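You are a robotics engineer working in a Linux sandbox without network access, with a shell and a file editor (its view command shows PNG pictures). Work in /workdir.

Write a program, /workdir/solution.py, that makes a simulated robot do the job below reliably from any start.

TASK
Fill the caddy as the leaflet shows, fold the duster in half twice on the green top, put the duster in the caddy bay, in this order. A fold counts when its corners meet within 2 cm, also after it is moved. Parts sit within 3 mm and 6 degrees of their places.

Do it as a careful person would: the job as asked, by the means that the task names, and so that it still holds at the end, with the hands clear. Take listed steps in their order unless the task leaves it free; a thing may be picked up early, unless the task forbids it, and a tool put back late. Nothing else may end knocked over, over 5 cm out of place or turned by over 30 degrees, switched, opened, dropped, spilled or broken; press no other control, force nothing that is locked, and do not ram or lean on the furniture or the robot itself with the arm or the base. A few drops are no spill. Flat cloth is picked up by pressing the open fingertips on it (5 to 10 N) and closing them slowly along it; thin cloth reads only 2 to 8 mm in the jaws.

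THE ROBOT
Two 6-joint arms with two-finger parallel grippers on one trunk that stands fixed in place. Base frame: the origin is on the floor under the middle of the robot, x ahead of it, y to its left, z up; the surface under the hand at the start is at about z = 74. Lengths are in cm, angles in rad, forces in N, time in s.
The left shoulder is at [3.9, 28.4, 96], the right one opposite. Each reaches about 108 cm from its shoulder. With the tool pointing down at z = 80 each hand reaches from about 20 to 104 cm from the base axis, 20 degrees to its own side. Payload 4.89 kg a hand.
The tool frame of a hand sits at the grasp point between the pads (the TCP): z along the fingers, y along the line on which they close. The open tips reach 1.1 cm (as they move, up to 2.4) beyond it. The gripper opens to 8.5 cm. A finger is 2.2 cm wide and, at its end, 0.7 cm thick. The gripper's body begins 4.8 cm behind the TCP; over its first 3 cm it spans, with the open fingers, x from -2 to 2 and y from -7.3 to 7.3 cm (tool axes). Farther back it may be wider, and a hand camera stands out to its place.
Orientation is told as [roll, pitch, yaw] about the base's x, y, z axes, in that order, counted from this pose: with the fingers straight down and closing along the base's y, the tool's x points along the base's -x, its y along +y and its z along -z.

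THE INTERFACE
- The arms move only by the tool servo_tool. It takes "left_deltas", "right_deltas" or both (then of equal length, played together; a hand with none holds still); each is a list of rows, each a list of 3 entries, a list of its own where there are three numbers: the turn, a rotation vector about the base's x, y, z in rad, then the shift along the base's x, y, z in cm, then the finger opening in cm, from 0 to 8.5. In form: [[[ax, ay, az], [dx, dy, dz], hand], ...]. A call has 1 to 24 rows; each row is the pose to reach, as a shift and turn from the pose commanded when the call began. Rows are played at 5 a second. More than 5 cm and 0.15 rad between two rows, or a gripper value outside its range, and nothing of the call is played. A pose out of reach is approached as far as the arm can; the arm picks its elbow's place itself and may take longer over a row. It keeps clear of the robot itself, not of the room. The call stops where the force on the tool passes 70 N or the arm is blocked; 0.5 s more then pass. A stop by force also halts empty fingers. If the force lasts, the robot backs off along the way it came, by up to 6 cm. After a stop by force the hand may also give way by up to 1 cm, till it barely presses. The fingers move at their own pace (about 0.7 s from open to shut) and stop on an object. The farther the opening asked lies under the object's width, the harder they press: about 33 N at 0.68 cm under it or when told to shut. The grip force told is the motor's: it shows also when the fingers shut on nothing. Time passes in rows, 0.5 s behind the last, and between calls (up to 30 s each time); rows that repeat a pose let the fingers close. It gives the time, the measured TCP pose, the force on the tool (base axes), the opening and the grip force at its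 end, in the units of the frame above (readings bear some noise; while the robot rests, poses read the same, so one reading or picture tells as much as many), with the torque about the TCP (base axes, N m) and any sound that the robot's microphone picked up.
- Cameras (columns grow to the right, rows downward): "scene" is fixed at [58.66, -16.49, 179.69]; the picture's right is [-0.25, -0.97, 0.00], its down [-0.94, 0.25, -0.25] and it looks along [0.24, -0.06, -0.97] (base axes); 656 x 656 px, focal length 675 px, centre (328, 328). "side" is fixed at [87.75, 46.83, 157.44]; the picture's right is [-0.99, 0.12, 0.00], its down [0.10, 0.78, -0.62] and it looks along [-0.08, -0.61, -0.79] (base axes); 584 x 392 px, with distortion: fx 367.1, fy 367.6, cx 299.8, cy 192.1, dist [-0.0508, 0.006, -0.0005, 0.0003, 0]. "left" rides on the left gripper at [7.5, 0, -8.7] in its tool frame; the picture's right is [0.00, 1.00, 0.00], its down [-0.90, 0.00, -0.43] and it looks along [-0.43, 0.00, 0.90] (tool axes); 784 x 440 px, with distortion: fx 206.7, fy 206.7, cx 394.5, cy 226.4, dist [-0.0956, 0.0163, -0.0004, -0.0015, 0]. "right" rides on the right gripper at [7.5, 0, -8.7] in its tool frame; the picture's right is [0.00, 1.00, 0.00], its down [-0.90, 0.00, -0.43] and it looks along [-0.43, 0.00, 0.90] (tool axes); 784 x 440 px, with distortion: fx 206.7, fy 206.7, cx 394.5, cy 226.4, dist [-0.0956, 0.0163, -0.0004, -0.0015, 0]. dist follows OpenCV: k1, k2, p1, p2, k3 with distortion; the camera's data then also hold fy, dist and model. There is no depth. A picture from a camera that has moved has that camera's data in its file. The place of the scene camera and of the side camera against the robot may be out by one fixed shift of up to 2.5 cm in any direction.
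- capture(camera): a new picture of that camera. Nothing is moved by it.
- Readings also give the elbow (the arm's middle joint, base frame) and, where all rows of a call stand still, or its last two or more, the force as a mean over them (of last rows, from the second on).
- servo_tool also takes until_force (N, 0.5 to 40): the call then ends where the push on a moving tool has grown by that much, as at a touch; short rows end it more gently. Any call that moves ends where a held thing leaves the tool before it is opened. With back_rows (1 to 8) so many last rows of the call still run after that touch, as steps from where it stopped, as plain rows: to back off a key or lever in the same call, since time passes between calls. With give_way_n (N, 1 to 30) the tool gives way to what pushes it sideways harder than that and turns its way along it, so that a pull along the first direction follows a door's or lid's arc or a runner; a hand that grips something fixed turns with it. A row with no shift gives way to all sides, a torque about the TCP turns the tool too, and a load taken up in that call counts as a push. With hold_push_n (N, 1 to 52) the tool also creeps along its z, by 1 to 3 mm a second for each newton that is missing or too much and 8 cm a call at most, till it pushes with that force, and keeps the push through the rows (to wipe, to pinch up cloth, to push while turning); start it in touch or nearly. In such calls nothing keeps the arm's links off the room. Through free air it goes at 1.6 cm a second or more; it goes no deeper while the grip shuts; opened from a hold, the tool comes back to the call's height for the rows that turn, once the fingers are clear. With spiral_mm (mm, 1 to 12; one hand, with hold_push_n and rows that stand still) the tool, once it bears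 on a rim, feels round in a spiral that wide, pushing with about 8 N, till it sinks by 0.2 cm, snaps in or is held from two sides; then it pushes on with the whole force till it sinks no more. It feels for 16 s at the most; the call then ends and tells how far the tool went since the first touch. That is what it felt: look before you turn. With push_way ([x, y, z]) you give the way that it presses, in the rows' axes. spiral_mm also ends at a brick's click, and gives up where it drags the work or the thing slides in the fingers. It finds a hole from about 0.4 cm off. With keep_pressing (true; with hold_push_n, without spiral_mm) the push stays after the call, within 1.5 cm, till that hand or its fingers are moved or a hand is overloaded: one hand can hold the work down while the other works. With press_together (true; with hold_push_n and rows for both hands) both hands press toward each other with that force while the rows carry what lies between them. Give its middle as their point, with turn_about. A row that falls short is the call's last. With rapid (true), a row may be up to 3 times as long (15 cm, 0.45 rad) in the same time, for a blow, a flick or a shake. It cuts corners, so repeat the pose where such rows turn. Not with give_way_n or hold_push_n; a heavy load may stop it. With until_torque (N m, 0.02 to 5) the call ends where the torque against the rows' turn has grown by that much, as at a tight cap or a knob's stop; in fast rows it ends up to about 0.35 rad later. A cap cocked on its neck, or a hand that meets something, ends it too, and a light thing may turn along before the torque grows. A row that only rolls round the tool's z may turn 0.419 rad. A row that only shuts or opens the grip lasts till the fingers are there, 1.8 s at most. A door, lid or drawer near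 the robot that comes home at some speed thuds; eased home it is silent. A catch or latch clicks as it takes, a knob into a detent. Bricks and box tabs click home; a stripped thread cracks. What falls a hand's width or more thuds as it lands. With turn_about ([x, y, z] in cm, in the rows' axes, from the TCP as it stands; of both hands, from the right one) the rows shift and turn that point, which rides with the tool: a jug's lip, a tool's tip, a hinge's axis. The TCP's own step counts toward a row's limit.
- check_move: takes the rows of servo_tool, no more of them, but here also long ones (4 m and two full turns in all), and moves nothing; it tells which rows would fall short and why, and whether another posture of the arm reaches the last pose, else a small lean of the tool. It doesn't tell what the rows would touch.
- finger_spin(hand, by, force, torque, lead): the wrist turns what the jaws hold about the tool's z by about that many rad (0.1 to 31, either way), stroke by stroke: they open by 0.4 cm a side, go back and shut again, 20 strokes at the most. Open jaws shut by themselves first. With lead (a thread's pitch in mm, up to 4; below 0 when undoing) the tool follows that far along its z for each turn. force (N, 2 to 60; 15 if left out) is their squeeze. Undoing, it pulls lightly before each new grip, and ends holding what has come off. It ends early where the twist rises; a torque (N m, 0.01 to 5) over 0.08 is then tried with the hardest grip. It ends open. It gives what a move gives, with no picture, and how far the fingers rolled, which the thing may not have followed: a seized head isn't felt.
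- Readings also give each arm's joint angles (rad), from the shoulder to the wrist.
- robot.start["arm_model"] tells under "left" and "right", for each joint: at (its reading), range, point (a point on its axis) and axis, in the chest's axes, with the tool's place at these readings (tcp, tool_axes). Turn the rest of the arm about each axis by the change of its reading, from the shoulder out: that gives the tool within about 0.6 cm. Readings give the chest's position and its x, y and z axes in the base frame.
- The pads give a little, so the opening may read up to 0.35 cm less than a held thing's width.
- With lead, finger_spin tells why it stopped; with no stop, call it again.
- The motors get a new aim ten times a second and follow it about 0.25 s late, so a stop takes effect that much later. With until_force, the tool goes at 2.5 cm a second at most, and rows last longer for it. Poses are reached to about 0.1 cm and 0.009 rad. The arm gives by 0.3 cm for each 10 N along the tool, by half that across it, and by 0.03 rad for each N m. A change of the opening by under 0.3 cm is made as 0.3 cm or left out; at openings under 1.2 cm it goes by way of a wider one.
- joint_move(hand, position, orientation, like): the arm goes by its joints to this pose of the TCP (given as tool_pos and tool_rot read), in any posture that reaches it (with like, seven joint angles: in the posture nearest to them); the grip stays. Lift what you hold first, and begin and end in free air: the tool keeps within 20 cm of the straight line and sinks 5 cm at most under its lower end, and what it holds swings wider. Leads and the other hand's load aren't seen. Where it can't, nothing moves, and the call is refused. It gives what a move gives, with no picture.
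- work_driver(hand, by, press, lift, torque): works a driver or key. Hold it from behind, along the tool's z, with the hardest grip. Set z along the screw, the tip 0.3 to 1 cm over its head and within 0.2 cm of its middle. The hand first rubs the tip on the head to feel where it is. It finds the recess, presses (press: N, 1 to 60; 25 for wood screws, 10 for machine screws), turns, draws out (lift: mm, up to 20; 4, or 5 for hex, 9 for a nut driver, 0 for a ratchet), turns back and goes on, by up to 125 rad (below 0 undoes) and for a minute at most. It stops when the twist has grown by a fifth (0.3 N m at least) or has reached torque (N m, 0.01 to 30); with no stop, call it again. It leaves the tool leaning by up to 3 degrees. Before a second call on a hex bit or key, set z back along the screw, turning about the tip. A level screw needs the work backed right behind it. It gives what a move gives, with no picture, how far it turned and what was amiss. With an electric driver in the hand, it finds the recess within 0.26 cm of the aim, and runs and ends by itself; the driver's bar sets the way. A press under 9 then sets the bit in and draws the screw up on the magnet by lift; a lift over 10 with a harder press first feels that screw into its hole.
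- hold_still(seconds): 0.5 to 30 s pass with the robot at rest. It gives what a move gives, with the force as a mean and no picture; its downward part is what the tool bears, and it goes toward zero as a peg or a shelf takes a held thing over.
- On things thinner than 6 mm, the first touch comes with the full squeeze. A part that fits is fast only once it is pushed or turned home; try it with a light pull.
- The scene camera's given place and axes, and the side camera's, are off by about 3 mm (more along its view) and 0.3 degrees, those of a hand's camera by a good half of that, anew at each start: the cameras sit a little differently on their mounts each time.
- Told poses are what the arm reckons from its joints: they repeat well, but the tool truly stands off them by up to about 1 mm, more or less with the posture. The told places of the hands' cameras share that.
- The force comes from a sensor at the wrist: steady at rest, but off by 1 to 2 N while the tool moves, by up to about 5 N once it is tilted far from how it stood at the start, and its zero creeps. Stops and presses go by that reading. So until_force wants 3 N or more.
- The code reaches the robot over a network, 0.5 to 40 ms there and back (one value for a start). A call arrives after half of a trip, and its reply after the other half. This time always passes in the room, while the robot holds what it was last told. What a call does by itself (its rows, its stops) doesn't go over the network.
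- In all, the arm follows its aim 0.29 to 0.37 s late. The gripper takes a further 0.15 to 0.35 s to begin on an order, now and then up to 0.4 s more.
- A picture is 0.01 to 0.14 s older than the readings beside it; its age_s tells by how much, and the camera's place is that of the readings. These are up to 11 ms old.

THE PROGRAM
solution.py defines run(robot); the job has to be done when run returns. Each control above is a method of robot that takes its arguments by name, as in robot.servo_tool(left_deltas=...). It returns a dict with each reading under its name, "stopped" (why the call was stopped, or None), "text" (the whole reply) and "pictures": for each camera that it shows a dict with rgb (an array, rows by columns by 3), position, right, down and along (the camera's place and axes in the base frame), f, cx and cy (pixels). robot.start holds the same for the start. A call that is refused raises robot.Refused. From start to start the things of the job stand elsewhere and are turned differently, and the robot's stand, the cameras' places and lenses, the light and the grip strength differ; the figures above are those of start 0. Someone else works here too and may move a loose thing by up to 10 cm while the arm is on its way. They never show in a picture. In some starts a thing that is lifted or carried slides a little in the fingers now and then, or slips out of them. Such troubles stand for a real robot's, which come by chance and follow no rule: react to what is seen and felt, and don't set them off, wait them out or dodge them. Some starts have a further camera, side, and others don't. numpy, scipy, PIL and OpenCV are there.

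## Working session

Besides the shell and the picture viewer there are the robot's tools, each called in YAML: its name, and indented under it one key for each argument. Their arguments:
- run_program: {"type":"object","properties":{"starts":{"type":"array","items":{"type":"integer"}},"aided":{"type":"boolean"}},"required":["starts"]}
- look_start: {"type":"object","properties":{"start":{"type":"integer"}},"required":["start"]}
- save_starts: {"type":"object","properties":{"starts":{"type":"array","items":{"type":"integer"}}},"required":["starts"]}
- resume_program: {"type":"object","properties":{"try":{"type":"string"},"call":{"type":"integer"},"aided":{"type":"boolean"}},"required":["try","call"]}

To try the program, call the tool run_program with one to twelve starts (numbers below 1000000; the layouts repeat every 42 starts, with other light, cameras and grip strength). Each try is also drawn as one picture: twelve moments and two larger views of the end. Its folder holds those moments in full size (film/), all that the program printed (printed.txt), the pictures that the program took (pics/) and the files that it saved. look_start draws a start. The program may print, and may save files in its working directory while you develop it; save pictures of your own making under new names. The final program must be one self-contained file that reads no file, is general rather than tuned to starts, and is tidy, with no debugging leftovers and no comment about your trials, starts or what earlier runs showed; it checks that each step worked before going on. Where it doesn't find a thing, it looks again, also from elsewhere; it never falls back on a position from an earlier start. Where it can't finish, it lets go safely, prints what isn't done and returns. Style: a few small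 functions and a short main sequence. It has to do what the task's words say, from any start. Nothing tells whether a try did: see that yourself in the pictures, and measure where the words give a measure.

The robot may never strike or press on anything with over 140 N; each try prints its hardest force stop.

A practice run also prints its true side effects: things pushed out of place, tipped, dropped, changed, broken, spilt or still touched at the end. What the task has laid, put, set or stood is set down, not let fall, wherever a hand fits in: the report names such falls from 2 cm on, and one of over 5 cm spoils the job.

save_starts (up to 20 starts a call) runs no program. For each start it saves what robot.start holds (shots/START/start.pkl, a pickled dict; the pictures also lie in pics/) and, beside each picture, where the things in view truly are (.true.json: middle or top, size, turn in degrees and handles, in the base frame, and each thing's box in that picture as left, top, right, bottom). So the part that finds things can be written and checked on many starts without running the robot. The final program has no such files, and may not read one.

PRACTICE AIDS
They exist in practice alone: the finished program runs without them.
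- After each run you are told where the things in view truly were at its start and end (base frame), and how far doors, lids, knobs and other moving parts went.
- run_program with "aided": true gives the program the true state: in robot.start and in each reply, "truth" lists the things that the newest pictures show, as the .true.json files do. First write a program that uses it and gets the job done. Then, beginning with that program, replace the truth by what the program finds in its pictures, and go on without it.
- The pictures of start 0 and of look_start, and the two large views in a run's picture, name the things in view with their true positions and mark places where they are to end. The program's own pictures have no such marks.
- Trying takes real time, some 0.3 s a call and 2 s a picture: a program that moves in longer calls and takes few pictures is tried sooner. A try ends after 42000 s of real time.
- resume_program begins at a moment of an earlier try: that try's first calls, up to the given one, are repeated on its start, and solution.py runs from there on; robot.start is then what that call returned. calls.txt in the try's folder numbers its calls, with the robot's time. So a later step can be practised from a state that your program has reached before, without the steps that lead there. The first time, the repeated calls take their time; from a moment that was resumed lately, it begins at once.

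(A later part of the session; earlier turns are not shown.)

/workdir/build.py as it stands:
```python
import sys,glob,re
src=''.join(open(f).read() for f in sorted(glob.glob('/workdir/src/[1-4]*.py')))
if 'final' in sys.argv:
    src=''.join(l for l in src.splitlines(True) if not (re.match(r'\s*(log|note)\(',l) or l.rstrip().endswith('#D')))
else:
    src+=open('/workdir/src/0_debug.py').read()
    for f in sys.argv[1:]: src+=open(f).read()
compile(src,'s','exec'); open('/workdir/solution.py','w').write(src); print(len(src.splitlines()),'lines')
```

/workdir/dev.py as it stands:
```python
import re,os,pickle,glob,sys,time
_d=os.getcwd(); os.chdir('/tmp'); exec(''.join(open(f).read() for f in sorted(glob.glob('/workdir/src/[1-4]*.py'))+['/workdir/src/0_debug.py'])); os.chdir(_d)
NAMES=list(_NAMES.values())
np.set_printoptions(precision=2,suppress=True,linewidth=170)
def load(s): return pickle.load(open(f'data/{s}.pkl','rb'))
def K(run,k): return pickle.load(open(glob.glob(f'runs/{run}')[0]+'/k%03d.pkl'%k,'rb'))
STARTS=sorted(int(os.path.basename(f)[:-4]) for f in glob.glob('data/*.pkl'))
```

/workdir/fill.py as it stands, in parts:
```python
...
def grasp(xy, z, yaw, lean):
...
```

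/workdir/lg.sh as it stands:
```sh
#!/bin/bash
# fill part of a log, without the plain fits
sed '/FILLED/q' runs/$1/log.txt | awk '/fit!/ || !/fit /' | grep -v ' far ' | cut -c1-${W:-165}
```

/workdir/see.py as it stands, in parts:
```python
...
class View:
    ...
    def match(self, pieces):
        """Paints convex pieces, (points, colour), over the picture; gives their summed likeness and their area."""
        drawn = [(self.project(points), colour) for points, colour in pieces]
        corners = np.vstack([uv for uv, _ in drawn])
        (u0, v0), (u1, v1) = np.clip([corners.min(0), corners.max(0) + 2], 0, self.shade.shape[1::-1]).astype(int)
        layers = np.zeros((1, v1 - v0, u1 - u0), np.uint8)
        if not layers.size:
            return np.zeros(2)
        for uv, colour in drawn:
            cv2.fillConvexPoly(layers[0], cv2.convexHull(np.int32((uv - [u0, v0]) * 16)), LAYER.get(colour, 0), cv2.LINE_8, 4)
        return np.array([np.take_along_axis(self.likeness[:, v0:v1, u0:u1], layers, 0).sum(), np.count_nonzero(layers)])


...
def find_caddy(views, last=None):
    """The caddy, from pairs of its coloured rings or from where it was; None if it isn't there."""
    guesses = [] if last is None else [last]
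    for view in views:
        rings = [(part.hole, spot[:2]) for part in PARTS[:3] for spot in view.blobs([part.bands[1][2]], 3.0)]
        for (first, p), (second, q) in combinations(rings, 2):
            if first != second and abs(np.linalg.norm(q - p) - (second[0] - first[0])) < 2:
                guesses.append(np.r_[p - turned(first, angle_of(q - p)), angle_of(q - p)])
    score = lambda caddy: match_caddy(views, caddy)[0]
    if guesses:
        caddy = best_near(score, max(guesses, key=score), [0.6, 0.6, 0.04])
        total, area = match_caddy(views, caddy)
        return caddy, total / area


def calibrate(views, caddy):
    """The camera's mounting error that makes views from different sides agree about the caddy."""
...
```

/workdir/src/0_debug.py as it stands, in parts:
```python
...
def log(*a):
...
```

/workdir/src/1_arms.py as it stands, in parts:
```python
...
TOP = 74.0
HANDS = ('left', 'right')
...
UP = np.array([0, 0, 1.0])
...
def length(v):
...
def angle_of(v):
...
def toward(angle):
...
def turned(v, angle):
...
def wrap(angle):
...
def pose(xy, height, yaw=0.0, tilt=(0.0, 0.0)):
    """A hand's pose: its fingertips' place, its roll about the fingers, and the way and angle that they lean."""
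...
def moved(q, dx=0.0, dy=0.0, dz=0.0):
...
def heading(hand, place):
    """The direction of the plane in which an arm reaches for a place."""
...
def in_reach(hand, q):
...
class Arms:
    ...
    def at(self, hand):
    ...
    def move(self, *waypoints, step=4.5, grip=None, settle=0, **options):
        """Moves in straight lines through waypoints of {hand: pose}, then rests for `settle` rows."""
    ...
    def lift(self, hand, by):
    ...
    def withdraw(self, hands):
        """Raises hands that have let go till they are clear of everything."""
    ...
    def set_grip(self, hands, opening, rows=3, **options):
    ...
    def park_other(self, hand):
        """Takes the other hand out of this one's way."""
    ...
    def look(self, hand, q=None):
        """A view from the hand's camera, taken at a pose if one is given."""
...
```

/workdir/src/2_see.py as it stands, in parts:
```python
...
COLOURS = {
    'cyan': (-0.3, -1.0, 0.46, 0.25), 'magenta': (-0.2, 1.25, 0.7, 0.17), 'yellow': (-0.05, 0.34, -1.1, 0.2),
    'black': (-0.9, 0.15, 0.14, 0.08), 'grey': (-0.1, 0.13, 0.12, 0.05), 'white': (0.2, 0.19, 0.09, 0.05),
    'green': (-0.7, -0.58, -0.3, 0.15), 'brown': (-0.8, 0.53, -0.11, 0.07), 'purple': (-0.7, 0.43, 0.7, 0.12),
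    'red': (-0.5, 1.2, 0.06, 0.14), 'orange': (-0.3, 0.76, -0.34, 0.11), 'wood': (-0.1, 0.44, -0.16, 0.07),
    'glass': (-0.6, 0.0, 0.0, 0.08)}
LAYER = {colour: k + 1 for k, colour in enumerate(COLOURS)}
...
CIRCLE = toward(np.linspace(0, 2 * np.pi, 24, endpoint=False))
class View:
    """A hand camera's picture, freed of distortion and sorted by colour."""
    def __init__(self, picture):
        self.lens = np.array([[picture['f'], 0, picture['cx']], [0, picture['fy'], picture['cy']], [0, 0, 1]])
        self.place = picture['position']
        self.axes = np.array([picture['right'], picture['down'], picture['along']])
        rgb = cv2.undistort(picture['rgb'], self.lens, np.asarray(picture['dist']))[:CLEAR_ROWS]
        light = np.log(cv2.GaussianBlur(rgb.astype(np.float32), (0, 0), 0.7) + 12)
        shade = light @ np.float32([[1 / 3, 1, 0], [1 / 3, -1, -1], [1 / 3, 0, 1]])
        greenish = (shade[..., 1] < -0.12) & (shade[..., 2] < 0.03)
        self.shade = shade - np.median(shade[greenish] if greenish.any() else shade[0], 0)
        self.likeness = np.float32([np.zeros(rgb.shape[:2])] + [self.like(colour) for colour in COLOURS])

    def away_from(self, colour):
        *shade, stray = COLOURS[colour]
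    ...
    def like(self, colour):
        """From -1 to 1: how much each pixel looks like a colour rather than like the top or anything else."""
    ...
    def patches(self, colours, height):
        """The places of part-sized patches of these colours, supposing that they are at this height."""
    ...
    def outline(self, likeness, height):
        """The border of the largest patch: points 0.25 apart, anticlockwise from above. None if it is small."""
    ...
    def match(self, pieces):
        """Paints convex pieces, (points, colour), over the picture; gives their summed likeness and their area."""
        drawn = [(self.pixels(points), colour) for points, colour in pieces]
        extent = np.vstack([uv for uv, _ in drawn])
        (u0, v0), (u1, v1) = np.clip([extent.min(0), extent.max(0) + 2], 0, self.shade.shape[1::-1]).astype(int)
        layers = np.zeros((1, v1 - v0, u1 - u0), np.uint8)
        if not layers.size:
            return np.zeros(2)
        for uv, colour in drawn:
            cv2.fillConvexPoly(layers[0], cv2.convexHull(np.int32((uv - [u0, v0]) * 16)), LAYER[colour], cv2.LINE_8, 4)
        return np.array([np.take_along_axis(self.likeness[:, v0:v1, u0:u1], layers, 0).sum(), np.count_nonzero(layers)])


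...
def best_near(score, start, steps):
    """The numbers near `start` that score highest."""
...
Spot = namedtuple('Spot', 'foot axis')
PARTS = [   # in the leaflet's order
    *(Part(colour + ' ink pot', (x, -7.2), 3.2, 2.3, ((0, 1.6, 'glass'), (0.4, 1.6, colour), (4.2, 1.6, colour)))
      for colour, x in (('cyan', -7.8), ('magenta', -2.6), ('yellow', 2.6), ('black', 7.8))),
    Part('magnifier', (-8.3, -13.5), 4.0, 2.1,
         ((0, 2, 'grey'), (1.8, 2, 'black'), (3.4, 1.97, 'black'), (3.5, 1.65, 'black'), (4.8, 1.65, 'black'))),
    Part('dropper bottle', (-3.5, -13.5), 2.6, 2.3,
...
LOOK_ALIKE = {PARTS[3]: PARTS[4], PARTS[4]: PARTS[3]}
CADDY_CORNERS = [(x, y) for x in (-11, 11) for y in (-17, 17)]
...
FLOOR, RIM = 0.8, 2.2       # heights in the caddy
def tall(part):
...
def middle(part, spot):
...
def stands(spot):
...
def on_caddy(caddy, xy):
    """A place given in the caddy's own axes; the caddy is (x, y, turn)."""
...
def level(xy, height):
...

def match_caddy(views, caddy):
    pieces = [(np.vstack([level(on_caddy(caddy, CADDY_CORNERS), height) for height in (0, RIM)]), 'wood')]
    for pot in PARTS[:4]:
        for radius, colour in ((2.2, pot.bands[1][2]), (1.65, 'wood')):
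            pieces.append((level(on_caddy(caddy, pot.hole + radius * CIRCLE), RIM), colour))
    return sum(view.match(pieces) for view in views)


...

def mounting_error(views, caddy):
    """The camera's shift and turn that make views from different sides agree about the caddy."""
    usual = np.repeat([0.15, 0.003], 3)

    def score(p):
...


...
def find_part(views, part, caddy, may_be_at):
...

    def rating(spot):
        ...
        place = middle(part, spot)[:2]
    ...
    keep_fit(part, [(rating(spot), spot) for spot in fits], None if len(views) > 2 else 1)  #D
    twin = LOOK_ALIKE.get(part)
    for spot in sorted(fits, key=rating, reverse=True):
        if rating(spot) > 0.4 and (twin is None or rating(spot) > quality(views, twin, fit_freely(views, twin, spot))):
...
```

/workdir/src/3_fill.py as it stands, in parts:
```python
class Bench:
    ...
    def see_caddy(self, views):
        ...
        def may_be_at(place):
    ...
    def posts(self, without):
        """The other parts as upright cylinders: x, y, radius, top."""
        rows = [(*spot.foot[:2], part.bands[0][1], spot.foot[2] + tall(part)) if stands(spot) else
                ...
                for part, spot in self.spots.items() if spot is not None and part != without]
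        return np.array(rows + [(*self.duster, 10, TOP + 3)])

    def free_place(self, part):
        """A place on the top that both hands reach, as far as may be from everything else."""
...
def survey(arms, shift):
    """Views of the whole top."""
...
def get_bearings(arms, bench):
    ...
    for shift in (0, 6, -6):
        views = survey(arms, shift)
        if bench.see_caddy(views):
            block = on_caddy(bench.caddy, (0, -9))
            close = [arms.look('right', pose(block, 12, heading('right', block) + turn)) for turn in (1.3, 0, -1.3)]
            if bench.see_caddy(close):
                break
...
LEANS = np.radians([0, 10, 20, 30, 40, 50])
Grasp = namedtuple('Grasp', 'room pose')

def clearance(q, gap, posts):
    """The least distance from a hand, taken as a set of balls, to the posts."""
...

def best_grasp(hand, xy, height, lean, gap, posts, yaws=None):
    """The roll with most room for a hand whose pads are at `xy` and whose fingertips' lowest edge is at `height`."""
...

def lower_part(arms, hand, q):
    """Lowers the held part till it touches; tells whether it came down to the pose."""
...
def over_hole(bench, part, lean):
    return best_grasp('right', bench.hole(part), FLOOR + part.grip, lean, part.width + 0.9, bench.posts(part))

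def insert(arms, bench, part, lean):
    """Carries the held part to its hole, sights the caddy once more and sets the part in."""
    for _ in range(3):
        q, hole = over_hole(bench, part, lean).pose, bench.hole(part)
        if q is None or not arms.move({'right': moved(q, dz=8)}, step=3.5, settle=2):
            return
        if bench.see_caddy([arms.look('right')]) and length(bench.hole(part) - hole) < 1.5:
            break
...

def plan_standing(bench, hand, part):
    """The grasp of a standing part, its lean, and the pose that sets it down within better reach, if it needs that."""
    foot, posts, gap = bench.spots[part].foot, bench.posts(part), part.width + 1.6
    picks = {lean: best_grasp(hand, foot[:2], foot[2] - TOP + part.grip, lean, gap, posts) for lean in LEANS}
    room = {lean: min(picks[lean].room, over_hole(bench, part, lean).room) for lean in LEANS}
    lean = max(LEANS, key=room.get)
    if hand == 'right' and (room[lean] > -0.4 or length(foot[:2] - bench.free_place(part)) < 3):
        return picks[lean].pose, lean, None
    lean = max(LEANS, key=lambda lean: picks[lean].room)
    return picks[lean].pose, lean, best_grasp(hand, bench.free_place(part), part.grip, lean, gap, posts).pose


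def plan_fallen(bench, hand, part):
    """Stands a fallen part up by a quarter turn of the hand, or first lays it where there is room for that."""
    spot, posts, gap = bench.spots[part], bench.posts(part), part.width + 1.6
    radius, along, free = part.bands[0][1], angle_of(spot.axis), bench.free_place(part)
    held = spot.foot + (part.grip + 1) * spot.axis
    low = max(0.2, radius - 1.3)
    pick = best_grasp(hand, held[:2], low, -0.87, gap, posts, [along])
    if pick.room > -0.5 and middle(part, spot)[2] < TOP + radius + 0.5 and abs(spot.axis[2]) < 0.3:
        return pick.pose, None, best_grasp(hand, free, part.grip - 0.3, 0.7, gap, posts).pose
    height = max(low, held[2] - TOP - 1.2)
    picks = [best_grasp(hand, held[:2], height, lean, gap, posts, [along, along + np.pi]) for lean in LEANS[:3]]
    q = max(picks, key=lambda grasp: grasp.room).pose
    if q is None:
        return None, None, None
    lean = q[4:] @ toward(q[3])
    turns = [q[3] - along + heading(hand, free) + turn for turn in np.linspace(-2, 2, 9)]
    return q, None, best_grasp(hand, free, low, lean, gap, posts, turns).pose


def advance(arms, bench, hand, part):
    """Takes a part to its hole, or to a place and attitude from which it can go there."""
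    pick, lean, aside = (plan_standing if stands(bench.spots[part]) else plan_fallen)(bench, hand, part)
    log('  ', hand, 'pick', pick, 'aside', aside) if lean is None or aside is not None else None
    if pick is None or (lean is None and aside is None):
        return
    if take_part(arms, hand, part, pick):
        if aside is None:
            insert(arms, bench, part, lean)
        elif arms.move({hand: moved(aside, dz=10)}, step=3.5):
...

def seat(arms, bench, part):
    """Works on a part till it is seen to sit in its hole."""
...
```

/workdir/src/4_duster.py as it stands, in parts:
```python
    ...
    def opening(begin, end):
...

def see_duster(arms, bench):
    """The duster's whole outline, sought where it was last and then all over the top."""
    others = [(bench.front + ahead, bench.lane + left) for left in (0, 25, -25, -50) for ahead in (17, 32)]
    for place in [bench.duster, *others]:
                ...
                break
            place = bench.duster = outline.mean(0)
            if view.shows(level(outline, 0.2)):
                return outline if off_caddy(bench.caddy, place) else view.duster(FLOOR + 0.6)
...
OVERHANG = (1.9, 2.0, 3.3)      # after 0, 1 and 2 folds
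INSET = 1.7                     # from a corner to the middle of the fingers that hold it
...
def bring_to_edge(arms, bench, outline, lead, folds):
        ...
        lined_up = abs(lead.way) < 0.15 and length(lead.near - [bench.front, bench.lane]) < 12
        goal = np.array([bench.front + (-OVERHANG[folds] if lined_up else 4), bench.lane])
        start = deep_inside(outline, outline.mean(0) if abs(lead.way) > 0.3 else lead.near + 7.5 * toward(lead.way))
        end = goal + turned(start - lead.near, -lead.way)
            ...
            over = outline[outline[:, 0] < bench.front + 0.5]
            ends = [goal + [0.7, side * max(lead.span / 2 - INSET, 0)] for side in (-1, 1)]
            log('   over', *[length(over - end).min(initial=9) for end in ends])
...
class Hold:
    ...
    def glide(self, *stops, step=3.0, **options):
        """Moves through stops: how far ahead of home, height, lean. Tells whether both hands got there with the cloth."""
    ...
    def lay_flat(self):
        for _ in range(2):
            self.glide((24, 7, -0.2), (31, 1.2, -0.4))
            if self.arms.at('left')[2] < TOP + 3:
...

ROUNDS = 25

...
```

View /workdir/v/m.png

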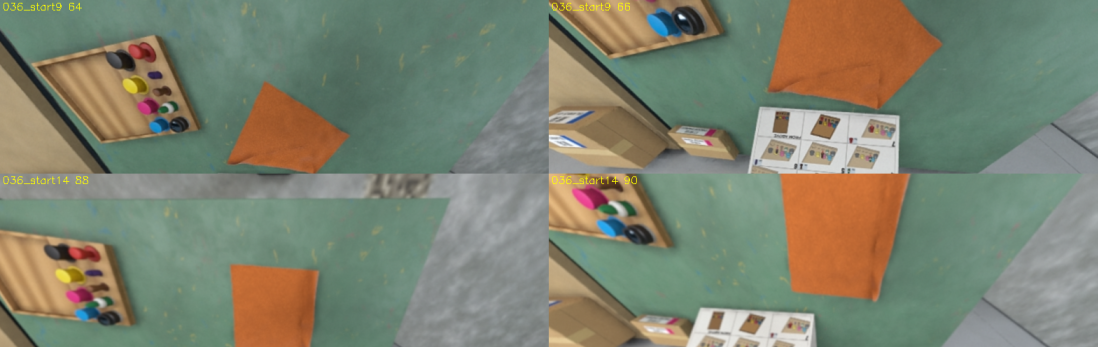

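```bash
cd /workdir && python - <<'E'
def sub(f,a,b):
    s=open(f).read(); assert s.count(a)==1,(f,a,s.count(a)); open(f,'w').write(s.replace(a,b))
f='src/2_see.py'
sub(f,"""[self.like(colour) for colour in COLOURS])
""","""[self.like(colour) for colour in COLOURS])
        self.likeness[LAYER['wood']] = self.likeness[[LAYER['wood'], LAYER['orange']]].max(0)   # the duster may cover it
""")
s=open(f).read(); a=s.index('def match_caddy'); b=s.index('def mounting_error')
s=s[:a]+'''def match_caddy(views, caddy, with_body=True):
    pieces = [(np.vstack([level(on_caddy(caddy, CADDY_CORNERS), height) for height in (0, RIM)]), 'wood')] * with_body
    for pot in PARTS[:4]:
        for radius, colour in ((2.2, pot.bands[1][2]), (1.65, 'wood' if with_body else None)):
            pieces.append((level(on_caddy(caddy, pot.hole + radius * CIRCLE), RIM), colour))
    return sum(view.match(pieces) for view in views)


def find_caddy(views, last=None):
    """The caddy, sought where it was, else round every patch that may be one of its rings. None if it isn't in view."""
    def score(caddy):
        return match_caddy(views, caddy)[0]
    guesses = [last]
    if last is None:
        rings = [np.r_[place[:2] - turned(pot.hole, turn), turn] for view in views for pot in PARTS[:3]
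                 for place in view.patches([pot.bands[1][2]], RIM) for turn in angle_of(CIRCLE)]
        guesses = [guess + [0, 0, turn] for guess in sorted(rings, key=score)[-2:] for turn in (0, np.pi)]
    for caddy in sorted((best_near(score, guess, [0.6, 0.6, 0.04]) for guess in guesses), key=score, reverse=True):
        (likeness, area), (ring_likeness, ring_area) = match_caddy(views, caddy), match_caddy(views, caddy, False)
        _T['caddy'] = likeness / max(area, 1), ring_likeness / max(ring_area, 1), ring_area  #D
        log('   caddy?', caddy, *_T['caddy']) if likeness < 0.45 * area or area < 8000 or ring_likeness < 0 else None
        if area > 5000 and likeness > 0.35 * area and ring_likeness >= -0.3 * ring_area:
            return caddy
    return None if last is None else find_caddy(views)


'''+s[b:]
open(f,'w').write(s)
sub(f,"LAYER[colour], cv2.LINE_8, 4)","LAYER.get(colour, 0), cv2.LINE_8, 4)")
sub(f,'''    twin = LOOK_ALIKE.get(part)
''','''    if may_be_at(seated.foot[:2]) and rating(seated) > 0.55:
        fits = [spot for spot in fits if length(middle(part, spot) - middle(part, seated)) < 4]
    twin = LOOK_ALIKE.get(part)
''')
f='src/3_fill.py'
sub(f,'''        """The other parts as upright cylinders: x, y, radius, top."""''','''        """The other parts, the duster and the caddy's walls as upright cylinders: x, y, radius, top."""''')
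sub(f,'''        return np.array(rows + [(*self.duster, 10, TOP + 3)])''','''        walls = [*product(np.linspace(-10.6, 10.6, 30), (-16.6, -4.4, 16.6)), *product((-10.6, 10.6), np.linspace(-16.6, 16.6, 46))]
        return np.array(rows + [(*self.duster, 10, TOP + 3)] + [(*xy, 0.4, TOP + RIM) for xy in on_caddy(self.caddy, walls)])''')
s=open(f).read(); a=s.index('def best_grasp'); b=s.index('def lower_part')
s=s[:a]+'''def best_grasp(hand, xy, height, lean, width, posts, yaws=None, spare=1.6):
    """The roll with most room for a hand whose pads are at `xy` and whose fingertips' lowest edge is at `height`."""
    ahead = heading(hand, xy)
    grasps = [Grasp(-np.inf, None, lean, width)]
    for yaw in ahead + (np.radians(range(-100, 101, 5)) if yaws is None else wrap(np.array(yaws) - ahead)):
        q = pose(xy + np.sin(lean) * toward(yaw), height + 1.1 * abs(np.sin(lean)), yaw, lean * toward(yaw))
        if in_reach(hand, q) and in_reach(hand, moved(q, dz=8)):
            room = min(clearance(q, width + spare, posts), 1.2) - 0.15 * abs(yaw - ahead) - 0.4 * abs(lean)
            grasps.append(Grasp(room, q, lean, width))
    return max(grasps, key=room_of)


def room_of(grasp):
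    return grasp.room


def take_part(arms, hand, grasp):
    """Grips a part and lifts it clear of the others."""
    q = grasp.pose
    arms.move({hand: np.r_[q[:2], TOP + 11, q[3:]]}, grip=min(8.5, grasp.width + 1.6))
    if not arms.move({hand: q}, step=1.0, until_force=8):
        arms.lift(hand, 0.3)
    if arms.at(hand)[2] > q[2] + 1.5:
        log('   blocked', arms.at(hand) - q)
        return False
    arms.set_grip([hand], grasp.width - 0.7, 4)
    log('   grip', arms.opening(hand)) if abs(arms.opening(hand) - grasp.width) > 0.2 else None
    return arms.opening(hand) > grasp.width - 0.5 and arms.lift(hand, 8.5)


'''+s[b:]
a=s.index('def plan_standing'); b=s.index('def seat(')
s=s[:a]+'''def plan_standing(bench, hand, part):
    """The grasp of a standing part, and, if it can't go straight to its hole so, the one that sets it down in the open."""
    foot, posts, free = bench.spots[part].foot, bench.posts(part), bench.free_place(part)
    picks = [best_grasp(hand, foot[:2], foot[2] - TOP + part.grip, lean, part.width, posts) for lean in LEANS]
    pick = max((pick._replace(room=min(pick.room, over_hole(bench, part, pick.lean).room)) for pick in picks), key=room_of)
    if hand == 'right' and (pick.room > -0.4 or length(foot[:2] - free) < 3):
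        return pick, None
    pick = max(picks, key=room_of)
    return pick, best_grasp(hand, free, part.grip, pick.lean, part.width, posts)


def plan_fallen(bench, hand, part):
    """Grasps that stand a fallen part up by a quarter turn of the hand, or first lay it where there is room for that."""
    spot, posts, free = bench.spots[part], bench.posts(part), bench.free_place(part)
    centre, radius, along = middle(part, spot), part.bands[0][1], angle_of(spot.axis)
    held, low = spot.foot + (part.grip + 1) * spot.axis, max(0.2, radius - 1.3)
    pick = best_grasp(hand, held[:2], low, -0.87, part.width, posts, [along])
    if pick.room > -0.5 and centre[2] < TOP + radius + 0.5 and abs(spot.axis[2]) < 0.3:
        return pick, best_grasp(hand, free, part.grip - 0.3, 0.7, part.width, posts)
    height = max(low, centre[2] - TOP - 1.2)
    pick = max((best_grasp(hand, held[:2], height, lean, part.width, posts, [along, along + np.pi]) for lean in LEANS[:4]), key=room_of)
    by_ends = best_grasp(hand, centre[:2], height, 0, tall(part), posts, [along - np.pi / 2, along + np.pi / 2])
    if pick.room < min(-0.1, by_ends.room) and abs(spot.axis[2]) < 0.3:
        pick = by_ends
    if pick.pose is None:
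        return pick, None
    yaws = pick.pose[3] - along + heading(hand, free) + np.linspace(-2, 2, 9)
    return pick, best_grasp(hand, free, low, pick.lean, pick.width, posts, yaws)


def advance(arms, bench, hand, part):
    """Takes a part to its hole, or to a place and attitude from which it can go there."""
    pick, aside = (plan_standing if stands(bench.spots[part]) else plan_fallen)(bench, hand, part)
    log('  ', hand, 'pick', *pick, 'aside', aside.pose) if aside is not None else None
    if pick.pose is None or (aside and aside.pose is None):
        return
    if take_part(arms, hand, pick):
        if aside is None:
            insert(arms, bench, part, pick.lean)
        elif arms.move({hand: moved(aside.pose, dz=10)}, step=3.5):
            lower_part(arms, hand, aside.pose)
    bench.spots[part] = Spot(np.r_[arms.at(hand)[:2], TOP + RIM], UP)
    arms.set_grip([hand], min(8.5, max(pick.width + 0.9, arms.grip[hand])))
    arms.withdraw([hand])


'''+s[b:]
s=s.replace("Grasp = namedtuple('Grasp', 'room pose')","Grasp = namedtuple('Grasp', 'room pose lean width')")
s=s.replace("lean, part.width + 0.9, bench.posts(part))","lean, part.width, bench.posts(part), spare=0.9)")
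open(f,'w').write(s)
f='src/4_duster.py'
sub(f,'''def see_duster(arms, bench):''','''def viewpoint(hand, place, height):
    """A pose, as upright as the arm allows, from which the camera has a place in the middle of its view."""
    poses = [pose(place + [3.5 - height * np.tan(lean), 0], height, 0, [lean, 0]) for lean in np.arange(0, 0.7, 0.04)]
    return next((q for q in poses if in_reach(hand, q)), poses[-1])


def see_duster(arms, bench):''')
sub(f,'''        for _ in range(3):
            hand = 'left' if place[1] > bench.lane - 22 else 'right'
            arms.park_other(hand)
            view = arms.look(hand, pose([np.clip(place[0] + 3, bench.front + 12, 94), place[1]], 32))
''','''        for height in (32, 32, 37, 42):
            hand = 'left' if place[1] > bench.lane - 22 else 'right'
            arms.park_other(hand)
            view = arms.look(hand, viewpoint(hand, np.maximum(place, [bench.front + 9, -np.inf]), height))
''')
sub(f,"            place = bench.duster = outline.mean(0)\n","            place = bench.duster = (outline.min(0) + outline.max(0)) / 2\n")
sub(f,"others = [(bench.front + ahead, bench.lane + left)","others = [(bench.front + ahead, bench.lane + left)")
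sub(f,"self.glide((24, 7, -0.2), (31, 1.2, -0.4))","self.glide((22, 7, -0.2), (27, 1.2, -0.4))")
sub(f,"        goal = np.array([bench.front + (-OVERHANG[folds] if lined_up else 4), bench.lane])\n","""        depths = (outline - lead.near) @ toward(lead.way)
        overhang = OVERHANG[folds] if lead.whole else np.clip(depths.mean() - 3, 2, 3)
        goal = np.array([bench.front + (-overhang if lined_up else 4), bench.lane])
""")
sub(f,"ends = [goal + [0.7, side * max(lead.span / 2 - INSET, 0)] for side in (-1, 1)]","ends = [[bench.front - 1.3, bench.lane + side * max(lead.span / 2 - INSET, 0)] for side in (-1, 1)]")
sub(f,"ROUNDS = 25","ROUNDS = 30")
E
cat > t13.py <<'E'
exec(open('dev.py').read())
R=[]
for d in sys.argv[1:]:
    run=os.path.basename(d); L=open(d+'/log.txt').read()
    ks=[K(run,k) for k in range(1,5)]; T={t['name']:t for k in ks for t in k['truth']}; t=T['caddy']
    c=find_caddy([View(k['pic']) for k in ks]); true=np.r_[t['centre'][:2],np.radians(t['yaw'])]
    out=[run,(c-true)[:2],'%.2f'%wrap(c[2]-true[2]),np.round(_T['caddy'],2)]
    r=[]
    if 'start7' not in run:
      for k in [int(x) for x in re.findall(r'fit!? (\d+) .* near',L)][:19]:
        for kk in ([k-1,k],[k+1]):
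            vs=[View(K(run,j)['pic']) for j in kk]
            if length(vs[0].place[:2]-c[:2])>30: continue
            a,b=match_caddy(vs,c),match_caddy(vs,c,False); r.append((a[0]/max(a[1],1),b[0]/max(b[1],1)))
      out.append(np.percentile(r,[0,10,50],axis=0).T.tolist())
    print(*[np.round(o,2).tolist() if not isinstance(o,str) else o for o in out])
E
python t13.py runs/036* runs/034_start0; python build.py
```

```text
1082 linesTraceback (most recent call last):
  File "/workdir/t13.py", line 7, in <module>
    out=[run,(c-true)[:2],'%.2f'%wrap(c[2]-true[2]),np.round(_T['caddy'],2)]
              ~^~~~~
TypeError: unsupported operand type(s) for -: 'NoneType' and 'float'
```

```bash
cd /workdir && cat /tmp/log.txt | head; grep -n "def match" -A16 src/2_see.py | sed -n 1,18p | tail -6
```

```text
   caddy? [73.72, -58.94, 3.0] 0.87 -0.55 2233.0
   caddy? [73.71, -58.93, 3.0] 0.87 -0.56 2233.0
   caddy? [73.71, -58.94, 6.14] 0.81 -1.0 1487.0
   caddy? [73.72, -58.96, 6.14] 0.81 -1.0 1490.0
103-
104-def area_of(outline):
105-    return cross2(outline, np.roll(outline, -1, 0)).sum() / 2
106-
107-
--
```

```bash
cd /workdir && sed -i 's/ring_likeness >= -0.3 \* ring_area/ring_likeness >= -0.85 * ring_area/' src/2_see.py && python t13.py runs/036* runs/034_start0
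```

```text
036_start14 [-0.18, -0.54] -0.00 [0.87, -0.55, 2233.0] [[0.34, 0.46, 0.74], [-0.63, -0.6, -0.01]]
036_start17 [-0.11, -0.29] 0.01 [0.91, -0.1, 2047.0] [[0.43, 0.47, 0.76], [-0.42, -0.38, -0.11]]
036_start7 [-0.17, 0.0] -0.00 [0.86, -0.73, 1888.0]
036_start9 [0.07, -0.03] 0.00 [0.92, -0.33, 1524.0] [[0.0, 0.44, 0.77], [-0.32, 0.0, 0.28]]Traceback (most recent call last):
  File "/workdir/t13.py", line 15, in <module>
    out.append(np.percentile(r,[0,10,50],axis=0).T.tolist())
               ~~~~~~~~~~~~~^^^^^^^^^^^^^^^^^^^^
    return _quantile_unchecked(
        a, q, axis, out, overwrite_input, method, keepdims, weights)
    return _ureduce(a,
                    func=_quantile_ureduce_func,
    ...<5 lines>...
                    overwrite_input=overwrite_input,
                    method=method)
    r = func(a, **kwargs)
    result = _quantile(arr,
                       quantiles=q,
    ...<2 lines>...
                       out=out,
                       weights=wgt)
    slices_having_nans = np.isnan(arr[-1, ...])
                                  ~~~^^^^^^^^^
IndexError: index -1 is out of bounds for axis 0 with size 0
```

```bash
cd /workdir && python - <<'E'
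def sub(f,a,b):
    s=open(f).read(); assert s.count(a)==1,(f,a,s.count(a)); open(f,'w').write(s.replace(a,b))
f='src/2_see.py'
sub(f,"def match_caddy(views, caddy, with_body=True):","def match_caddy(views, caddy):")
sub(f,"'wood')] * with_body","'wood')]")
sub(f,"'wood' if with_body else None","'wood'")
sub(f,"LAYER.get(colour, 0)","LAYER[colour]")
s=open(f).read(); a=s.index('    for caddy in sorted((best_near'); b=s.index('    return None if last is None else find_caddy')
s=s[:a]+'''    if guesses:
        caddy = max((best_near(score, guess, [0.6, 0.6, 0.04]) for guess in guesses), key=score)
        likeness, area = match_caddy(views, caddy)
        log('   caddy?', caddy, likeness / max(area, 1), area) if likeness < 0.45 * area or area < 8000 else None
        if area > 5000 and likeness > 0.4 * area:
            return caddy
'''+s[b:]
open(f,'w').write(s)
f='src/3_fill.py'
sub(f,'''        views = survey(arms, shift)
        if bench.see_caddy(views):
            block = on_caddy(bench.caddy, (0, -9))
''','''        views = survey(arms, shift)
        roughly = find_caddy(views)
        if roughly is not None:
            block = on_caddy(roughly, (0, -9))
''')
E
cat > t13.py <<'E'
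exec(open('dev.py').read())
for d in sys.argv[1:]:
    run=os.path.basename(d); ks=[K(run,k) for k in range(1,8)]; T={t['name']:t for k in ks for t in k['truth']}; t=T['caddy']; t0=time.time()
    c=find_caddy([View(k['pic']) for k in ks[4:]]); true=np.r_[t['centre'][:2],np.radians(t['yaw'])]
    print(run,(c-true)[:2],'%.2f'%wrap(c[2]-true[2]),'%.1fs'%(time.time()-t0),end=' | ')
E
python t13.py runs/036* runs/034*; python build.py; sed -n 176,200p runs/036_start17/calls.txt | tr '\n' ';'; python - <<'E'
import pickle
print([ (k,pickle.load(open('/workdir/runs/036_start17/k%03d.pkl'%k,'rb'))['pic'].keys()) for k in (56,)][0][0])
E
grep -n capture /workdir/runs/036_start17/calls.txt | sed -n '55,57p'
```

```text
036_start14 [-0.28  0.22] -0.01 1.4s | 036_start17 [-0.07  0.13] 0.01 1.4s | 036_start7 [0.09 0.09] -0.01 1.4s | 036_start9 [ 0.11 -0.03] 0.00 1.4s | 034_start0 [0.02 0.01] 0.00 0.9s | 034_start18 [ 0.04 -0.09] -0.00 1.5s | 034_start3 [-0.02  0.08] -0.00 1.4s | 034_start6 [-0.1   0.05] -0.01 1.6s | 1083 lines
176 299.6 s servo_tool;177 301.9 s servo_tool;178 306.9 s servo_tool;179 308.6 s servo_tool;180 309.9 s servo_tool;181 312.4 s servo_tool;182 312.4 s capture;183 314.4 s servo_tool;184 314.4 s capture;185 316.9 s servo_tool;186 316.9 s capture;187 318.8 s servo_tool;188 318.9 s capture;189 320.9 s servo_tool;190 325.0 s servo_tool;191 327.1 s servo_tool;192 328.4 s servo_tool;193 330.5 s servo_tool;194 332.0 s servo_tool;195 332.9 s servo_tool;196 335.2 s servo_tool;197 335.2 s capture;198 337.2 s servo_tool;199 337.2 s capture;200 339.0 s servo_tool;56
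197:197 335.2 s capture
199:199 337.2 s capture
201:201 339.0 s capture
```

resume_program:
  try: "036_start17"
  call: 195
  aided: true

```text
start 17: the program ran to its end; ended at 1022 s after 380 calls; force stops 0; side effects: none; picture: runs/037_start17/film.png
truly, at the start (base frame, cm): caddy middle [78.4, -48.5, 75.1], turned 107.0 degrees; cyan ink pot middle [93.6, -26.0, 76.1], turned 17.0 degrees; magenta ink pot middle [100.2, -6.2, 76.1], turned -96.0 degrees; yellow ink pot middle [64.2, -17.9, 76.1], turned -12.0 degrees; black ink pot middle [70.6, -13.5, 76.1], turned -15.0 degrees; stand magnifier middle [73.9, -26.6, 76.4], turned 133.0 degrees; dropper bottle middle [81.2, -12.5, 77.5], turned 2.0 degrees; small dabber middle [103.3, 4.5, 76.6], turned 168.0 degrees; round proof stamp middle [88.0, -14.6, 76.5], turned -127.0 degrees; marking crayon middle [93.3, -17.0, 76.3], turned 168.0 degrees; duster middle [79.3, 26.6, 76.4], its own corners [[82.2, 25.2, 74.1], [86.0, 20.3, 76.9], [78.4, 32.5, 77.8], [82.2, 38.7, 74.1]], 22% lying open; green top top [92.0, -10.0, 74.0], turned -90.0 degrees; caddy bay top [72.6, -50.3, 74.8], turned 107.0 degrees
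truly, at the end (base frame, cm): caddy middle [78.4, -48.5, 75.1], turned 107.0 degrees; cyan ink pot middle [87.6, -53.8, 76.9], turned -3.0 degrees; magenta ink pot middle [86.1, -48.7, 76.9], turned -146.0 degrees; yellow ink pot middle [84.5, -43.9, 76.9], turned -54.0 degrees; black ink pot middle [82.9, -39.0, 76.9], turned -61.0 degrees; stand magnifier middle [93.8, -52.3, 77.2], turned 116.0 degrees; dropper bottle middle [92.3, -47.7, 78.3], turned -62.0 degrees; small dabber middle [91.2, -44.1, 77.4], turned 70.0 degrees; round proof stamp middle [88.8, -36.5, 77.3], turned -152.0 degrees; marking crayon middle [90.1, -40.8, 77.1], turned -144.0 degrees; duster middle [71.8, -49.2, 75.1], its own corners [[63.1, -45.7, 75.1], [62.7, -45.4, 74.9], [63.6, -45.0, 75.3], [62.9, -45.1, 75.2]], 28% lying open; green top top [92.0, -10.0, 74.0], turned -90.0 degrees; caddy bay top [72.6, -50.3, 74.8], turned 107.0 degrees
```

run_program:
  starts: [7,9,14]
  aided: true

```text
start 7: the program ran to its end; ended at 704 s after 383 calls; force stops 0; side effects: none; picture: runs/038_start7/film.png
truly, at the start (base frame, cm): caddy middle [75.3, -33.7, 75.1], turned -104.0 degrees; cyan ink pot middle [89.6, 5.1, 76.1], turned -179.0 degrees; magenta ink pot middle [82.6, 9.5, 76.1], turned 2.0 degrees; yellow ink pot middle [74.5, 4.5, 76.1], turned 168.0 degrees; black ink pot middle [78.1, -9.2, 76.1], turned 97.0 degrees; stand magnifier middle [70.4, -11.5, 76.4], turned -108.0 degrees; dropper bottle middle [60.3, -8.3, 77.5], turned -127.0 degrees; small dabber middle [88.0, -9.2, 76.6], turned 138.0 degrees; round proof stamp middle [86.9, 21.7, 76.5], turned 101.0 degrees; marking crayon middle [87.7, -13.9, 76.3], turned 97.0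 degrees; duster middle [74.1, 34.1, 76.3], its own corners [[76.1, 33.6, 74.1], [81.5, 32.3, 75.0], [63.6, 32.2, 74.1], [71.1, 46.6, 74.1]], 23% lying open; green top top [87.0, 0.0, 74.0], turned -90.0 degrees; caddy bay top [81.2, -35.2, 74.8], turned -104.0 degrees; leaflet middle [106.9, -13.8, 87.3], turned -88.0 degrees
truly, at the end (base frame, cm): caddy middle [75.3, -33.7, 75.1], turned -104.0 degrees; cyan ink pot middle [70.3, -24.4, 76.9], turned -172.0 degrees; magenta ink pot middle [68.9, -29.4, 76.9], turned 10.0 degrees; yellow ink pot middle [67.7, -34.4, 76.9], turned 178.0 degrees; black ink pot middle [66.5, -39.4, 76.9], turned 16.0 degrees; stand magnifier middle [64.3, -22.4, 77.2], turned -116.0 degrees; dropper bottle middle [63.1, -27.0, 78.3], turned -50.0 degrees; small dabber middle [62.2, -30.7, 77.4], turned -171.0 degrees; round proof stamp middle [60.3, -38.5, 77.3], turned 40.0 degrees; marking crayon middle [61.4, -34.1, 77.1], turned 171.0 degrees; duster middle [80.1, -35.6, 75.1], its own corners [[71.9, -40.3, 75.3], [72.0, -40.9, 75.2], [71.9, -41.1, 75.0], [71.9, -40.8, 74.9]], 27% lying open; green top top [87.0, 0.0, 74.0], turned -90.0 degrees; caddy bay top [81.2, -35.2, 74.8], turned -104.0 degrees

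start 9: the program ran to its end; ended at 750 s after 393 calls; force stops 0; side effects: none; picture: runs/038_start9/film.png
truly, at the start (base frame, cm): caddy middle [81.2, -39.1, 75.1], turned -171.0 degrees; cyan ink pot middle [101.9, -8.6, 76.1], turned 118.0 degrees; magenta ink pot middle [82.4, -9.5, 76.1], turned 2.0 degrees; yellow ink pot middle [64.0, -1.4, 76.1], turned 179.0 degrees; black ink pot middle [80.3, 10.3, 76.1], turned -120.0 degrees; stand magnifier middle [70.0, -10.4, 76.4], turned 23.0 degrees; dropper bottle middle [79.1, 2.4, 77.5], turned -103.0 degrees; small dabber middle [91.4, -1.2, 76.6], turned 110.0 degrees; round proof stamp middle [88.5, -14.0, 76.5], turned -24.0 degrees; marking crayon middle [83.3, -1.4, 76.3], turned 63.0 degrees; duster middle [86.6, 32.4, 76.4], its own corners [[89.0, 32.7, 74.4], [94.9, 28.4, 74.6], [78.5, 32.2, 74.1], [86.8, 43.0, 74.1]], 24% lying open; green top top [97.0, 0.0, 74.0], turned -90.0 degrees; caddy bay top [82.1, -45.2, 74.8], turned -171.0 degrees
truly, at the end (base frame, cm): caddy middle [81.5, -39.3, 75.1], turned -171.0 degrees; cyan ink pot middle [88.0, -30.9, 76.9], turned 74.0 degrees; magenta ink pot middle [83.0, -31.8, 76.9], turned -39.0 degrees; yellow ink pot middle [77.8, -32.6, 76.9], turned 127.0 degrees; black ink pot middle [72.7, -33.5, 76.9], turned -166.0 degrees; stand magnifier middle [87.5, -24.7, 77.2], turned 50.0 degrees; dropper bottle middle [82.9, -25.5, 78.3], turned -98.0 degrees; small dabber middle [79.0, -26.0, 77.4], turned 108.0 degrees; round proof stamp middle [71.1, -27.4, 77.3], turned -31.0 degrees; marking crayon middle [75.4, -26.6, 77.1], turned 61.0 degrees; duster middle [82.0, -44.6, 75.2], its own corners [[74.3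, -38.7, 75.3], [74.8, -39.2, 75.7], [74.0, -39.1, 74.9], [73.8, -39.4, 75.0]], 27% lying open; green top top [97.0, 0.0, 74.0], turned -90.0 degrees; caddy bay top [82.4, -45.3, 74.8], turned -171.0 degrees

start 14: the program ran to its end; ended at 450 s after 282 calls; force stops 0; side effects: none; picture: runs/038_start14/film.png
truly, at the start (base frame, cm): caddy middle [73.9, -58.4, 75.1], turned 172.0 degrees; cyan ink pot middle [79.6, -6.1, 76.1], turned -69.0 degrees; magenta ink pot middle [86.7, -10.9, 76.1], turned -175.0 degrees; yellow ink pot middle [81.1, -22.3, 76.1], turned 20.0 degrees; black ink pot middle [65.3, -26.4, 76.1], turned -126.0 degrees; stand magnifier middle [91.5, -25.1, 76.4], turned -91.0 degrees; dropper bottle middle [99.0, -31.0, 77.5], turned -132.0 degrees; small dabber middle [68.5, -20.2, 76.6], turned -60.0 degrees; round proof stamp middle [96.3, -6.1, 76.5], turned 162.0 degrees; marking crayon middle [86.9, -27.6, 76.3], turned 157.0 degrees; duster middle [71.3, 14.4, 75.8], its own corners [[75.1, 13.5, 74.1], [79.3, 8.6, 77.2], [69.4, 20.7, 75.5], [68.2, 22.4, 74.1]], 26% lying open; green top top [92.0, -20.0, 74.0], turned -90.0 degrees; caddy bay top [73.0, -64.5, 74.8], turned 172.0 degrees
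truly, at the end (base frame, cm): caddy middle [73.9, -58.4, 75.1], turned 172.0 degrees; cyan ink pot middle [82.6, -52.3, 76.9], turned -133.0 degrees; magenta ink pot middle [77.4, -51.5, 76.9], turned 125.0 degrees; yellow ink pot middle [72.3, -50.8, 76.9], turned -34.0 degrees; black ink pot middle [67.1, -50.2, 76.9], turned -168.0 degrees; stand magnifier middle [83.9, -46.2, 77.2], turned -67.0 degrees; dropper bottle middle [75.1, -8.0, 75.3], turned -74.0 degrees; small dabber middle [68.5, -20.2, 76.6], turned -60.0 degrees; round proof stamp middle [96.3, -6.1, 76.5], turned 162.0 degrees; marking crayon middle [86.9, -27.6, 76.3], turned 157.0 degrees; duster middle [71.3, 14.4, 75.8], its own corners [[75.1, 13.5, 74.1], [79.3, 8.6, 77.2], [69.4, 20.7, 75.5], [68.2, 22.4, 74.1]], 26% lying open; green top top [92.0, -20.0, 74.0], turned -90.0 degrees; caddy bay top [73.0, -64.4, 74.8], turned 172.0 degrees
Not done: the dropper bottle is not in its hole
```

```bash
cd /workdir; ./lg.sh 038_start14 | head -14; echo; ./lg.sh 037_start17 | head -14
```

```text
bearings 55.92 56.02 [73.63, -58.15, 3.0] [-0.08, 0.28, 0.16, 0.19, 0.18, -0.5]
   stopped in row 5 (right hand): the held thing left the tool; the comma
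  fit! 38 dropper bottle near 1.23 [99.75, -37.02, 74.0] True err [-1.25, 1.68, 2.2] 90
  fit! 40 dropper bottle near 0.9 [98.21, -36.74, 75.63] [0.82, -0.57, -0.08] err [0.08, -0.03, 0.06] 90
   right pick 0.99 [101.2, -38.81, 74.58, -0.61, 0.29, -0.2] 0.35 2.6 aside [75.35, -7.9, 74.58, 0.28, 0.34, 0.1]
  fit! 42 dropper bottle near 0.91 [71.81, -8.64, 75.71] [0.96, 0.28, -0.07] err [0.06, 0.15, 0.15] 90
  fit! 44 dropper bottle near 0.9 [71.81, -8.65, 75.67] [0.96, 0.27, -0.08] err [0.07, 0.11, 0.09] 90
   right pick 1.2 [74.98, -7.75, 74.2, 0.28, 0.0, 0.0] 0.0 2.6 aside [75.02, -8.0, 74.2, 0.28, 0.0, 0.0]
  fit! 46 dropper bottle near 0.9 [72.07, -9.48, 75.6] [0.96, 0.28, -0.07] err [0.02, 0.09, 0.04] 90
  fit! 48 dropper bottle near 0.91 [72.08, -9.44, 75.59] [0.96, 0.27, -0.06] err [0.04, 0.11, 0.07] 90
   right pick 1.2 [75.25, -8.54, 74.2, 0.28, 0.0, 0.0] 0.0 2.6 aside [75.02, -8.0, 74.2, 0.28, 0.0, 0.0]
  fit! 50 dropper bottle near 0.9 [71.71, -8.87, 75.59] [0.96, 0.27, -0.08] err [0.06, 0.07, 0.01] 90
  fit! 52 dropper bottle near 0.9 [71.7, -8.89, 75.62] [0.96, 0.28, -0.08] err [0.05, 0.08, 0.03] 90
   right pick 1.2 [74.86, -7.97, 74.2, 0.28, 0.0, 0.0] 0.0 2.6 aside [75.02, -8.0, 74.2, 0.28, 0.0, 0.0]

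bearings 56.03 56.02 [78.4, -48.37, 1.87] [-0.11, 0.05, 0.09, 0.13, 0.11, -0.06]
  fit! 29 crayon near 0.88 [90.45, -31.5, 74.56] [-0.94, -0.29, 0.16] err [-0.02, -0.07, 0.13] 90
   right pick 0.37 [88.28, -32.17, 74.2, -1.27, 0.0, -0.0] 0 4.6 aside [63.02, -4.0, 74.2, 0.46, 0.0, 0.0]
  fit! 31 crayon near 0.7 [62.25, -3.96, 77.88] [0.1, 0.22, -0.97] err [-0.52, 0.45, 0.84] 90
   right pick 1.09 [62.56, -3.28, 74.44, 1.14, 0.0, 0.0] 0.0 1.6 aside [63.02, -4.0, 74.2, 0.39, 0.0, 0.0]
   grip 0.84
  fit! 33 crayon near 0.68 [62.26, -3.84, 77.75] [0.13, 0.14, -0.98] err [-0.43, 0.38, 0.7] 90
   right pick 1.14 [62.68, -3.41, 74.3, 0.81, 0.0, 0.0] 0.0 1.6 aside [63.02, -4.0, 74.2, 0.39, 0.0, 0.0]
   grip 0.96
  fit! 35 crayon near 0.67 [62.19, -3.77, 77.7] [0.16, 0.08, -0.98] err [-0.43, 0.31, 0.64] 90
   right pick 1.19 [62.7, -3.52, 74.24, 0.46, 0.0, 0.0] 0.0 1.6 aside [63.02, -4.0, 74.2, 0.39, 0.0, 0.0]
   blocked [-0.04, -0.02, 1.52, -0.0, 0.0, 0.0]
  fit! 37 crayon near 0.69 [62.22, -3.83, 77.81] [0.17, 0.11, -0.98] err [-0.39, 0.32, 0.76] 90
   right pick 1.17 [62.74, -3.5, 74.36, 0.57, 0.0, 0.0] 0.0 1.6 aside [63.02, -4.0, 74.2, 0.39, 0.0, 0.0]
```

```bash
cd /workdir && cat > ld.sh <<'E'
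#!/bin/bash
# duster part of a log, one line a round
sed -n '/FILLED/,/DONE/p' runs/$1/log.txt | grep -v 'stopped in row . (left hand): the held' | sed 's/ k [0-9]* t None.*\]\]//; s/^ *//; s/\.\([0-9]\)[0-9]/.\1/g; s/False/F/; s/True/T/; s/round /r/; s/ folds /f/; s/, / /g' | grep -v '^rectangle\|^trail\|^edge\|^tips' | cut -c1-60 | tr '\n' ';' | sed 's/;r\([0-9]\)/\nr\1/g'; echo
E
chmod +x ld.sh; for r in 037_start17 038_start7 038_start9; do ./ld.sh $r; done
```

```text
FILLED 680.7
r0f0 0.2;slid [58.9 0.5] 0.0 17.3 F;over 0.4 0.7;scooped 0.3 0.1;stretched 25.4 [0.2 0.1]
r1f0 0.6;slid [60.3 2.4] -0.0 29.3 T;over 0.0 0.5;scooped 0.1 0.1
r2f1 0.5;slid [59.8 1.0] 0.0 14.3 T;over 0.6 0.5;scooped 0.2 0.2
r3f2 0.2;slid [59.8 2.2] -0.0 0 T;over 0.9 0.9;scooped 0.4
r4f2 0.2;DONE 980.3;
FILLED 354.0
r0f0 0.2;slid [53.2 5.6] -0.1 15.8 F;over 1.3 0.0;scooped 0.2 0.4;stretched 16.9 [0.2 0.4]
r1f0 0.8;slid [55.2 6.8] -0.1 29.4 T;slid [54.9 6.0] -0.1 29.0 T;over 0.0 0.2;scooped 0.2 0.2
r2f1 0.5;slid [55.1 4.6] 0.0 14.4 T;over 0.3 0.2;scooped 0.2 0.3
r3f2 0.2;slid [54.9 5.3] -0.0 0 T;over 1.1 1.1;scooped 0.5
r4f2 0.2;DONE 661.2;
FILLED 342.1
r0f0 0.2;pinch [87.9 40.3 74.4 0.1 0.0 0.0] 0.3
r1f0 0.4;slid [65.4 2.8] 0.0 15.1 F;over 1.2 1.2;scooped 0.4 0.3;stretched 14.4 [0.3 0.3]
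r2f0 0.5;slid [65.5 3.0] 0.0 29.0 F;over 0.8 1.5;scooped 0.2 0.1
r3f0 1.0;over 0.5 0.6;scooped 0.1 0.1
r4f1 0.5;slid [64.9 2.4] 0.0 14.5 T;over 0.9 0.6;scooped 0.3 0.2
r5f2 0.2;slid [64.8 3.4] 0.0 0 T;over 0.9 0.9;scooped 0.4
r6f2 0.2;DONE 707.6;
```

```bash
cd /workdir && ./lg.sh 037_start17 | sed -n 15,60p | cut -c1-130 | tail -12; cat > t14.py <<'E'
exec(open('dev.py').read())
posts=np.array([[0,0,1,70.]])
for hand in HANDS:
  print(hand)
  for y in (8,0,-8,-16,-24):
    row=[]
    for x in (58,63,68,72,76,80,85):
        xy=np.array([x,y],float); h=heading(hand,xy)
        row.append(''.join('#' if best_grasp(hand,xy,0.2,-0.87,2,posts,[h+t]).pose is not None else '.' for t in np.linspace(-2.4,2.4,13)))
    print('%4d'%y,*row)
E
python t14.py
```

```text
   grip 0.99
  fit! 39 crayon near 0.69 [62.26, -3.86, 77.72] [0.12, 0.2, -0.97] err [-0.46, 0.49, 0.68] 90
   right pick 1.11 [62.63, -3.25, 74.28, 1.03, 0.0, 0.0] 0.0 1.6 aside [63.02, -4.0, 74.2, 0.39, 0.0, 0.0]
   grip 0.93
  fit! 41 crayon near 0.84 [63.46, -5.43, 75.84] [-0.32, 0.83, -0.45] err [-0.29, 0.39, 0.01] 90
   right pick 0.97 [62.45, -2.84, 74.2, 1.94, -0.0, 0.0] 0.0 1.6 aside [63.02, -4.0, 74.2, 0.39, 0.0, 0.0]
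  fit! 43 crayon near 0.87 [64.02, -3.61, 74.56] [-0.92, -0.38, 0.11] err [0.1, 0.02, 0.01] 90
   right pick 1.2 [61.17, -4.78, 74.2, 0.39, 0.0, 0.0] 0.0 1.6 aside [63.02, -4.0, 74.2, 1.53, 0.0, 0.0]
  fit! 45 crayon near 0.87 [62.94, -1.23, 75.08] [0.05, -0.96, -0.26] err [0.04, -0.14, -0.32] 90
  fit! 47 crayon near 0.88 [63.14, -1.14, 74.22] [-0.06, -0.96, 0.27] err [0.0, -0.06, 0.04] 90
   right pick 0.55 [63.0, -3.36, 75.04, -1.64, 0.06, 0.87] -0.87 1.6 aside [63.61, -3.75, 76.51, 0.39, 0.65, 0.27]
FILLED 680.7
left
   8 ############# ############# #####...##### ####....##### ###......#### ###......#### ##........###
   0 ############# ####....##### ####....##### ###......#### ###......#### ###.......### ##........###
  -8 ####....##### ####.....#### ###......#### ###.......### ##........### ##........### ##.........##
 -16 ###......#### ###......#### ###.......### ##........### ##........### #..........## #..........##
 -24 ###.......### ##........### ##........### ##.........## #..........## #..........## ............#
right
   8 #####....#### ####.....#### ####......### ###.......### ###........## ###........## ##.........##
   0 ############# #####....#### #####....#### ####......### ####......### ###.......### ###........##
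  -8 ############# ############# #####...##### #####....#### ####......### ####......### ###........##
 -16 ############# ############# ############# #####....#### #####....#### ####......### ###.......###
 -24 ############# ############# ############# ######..##### #####....#### ####.....#### ####......###
```

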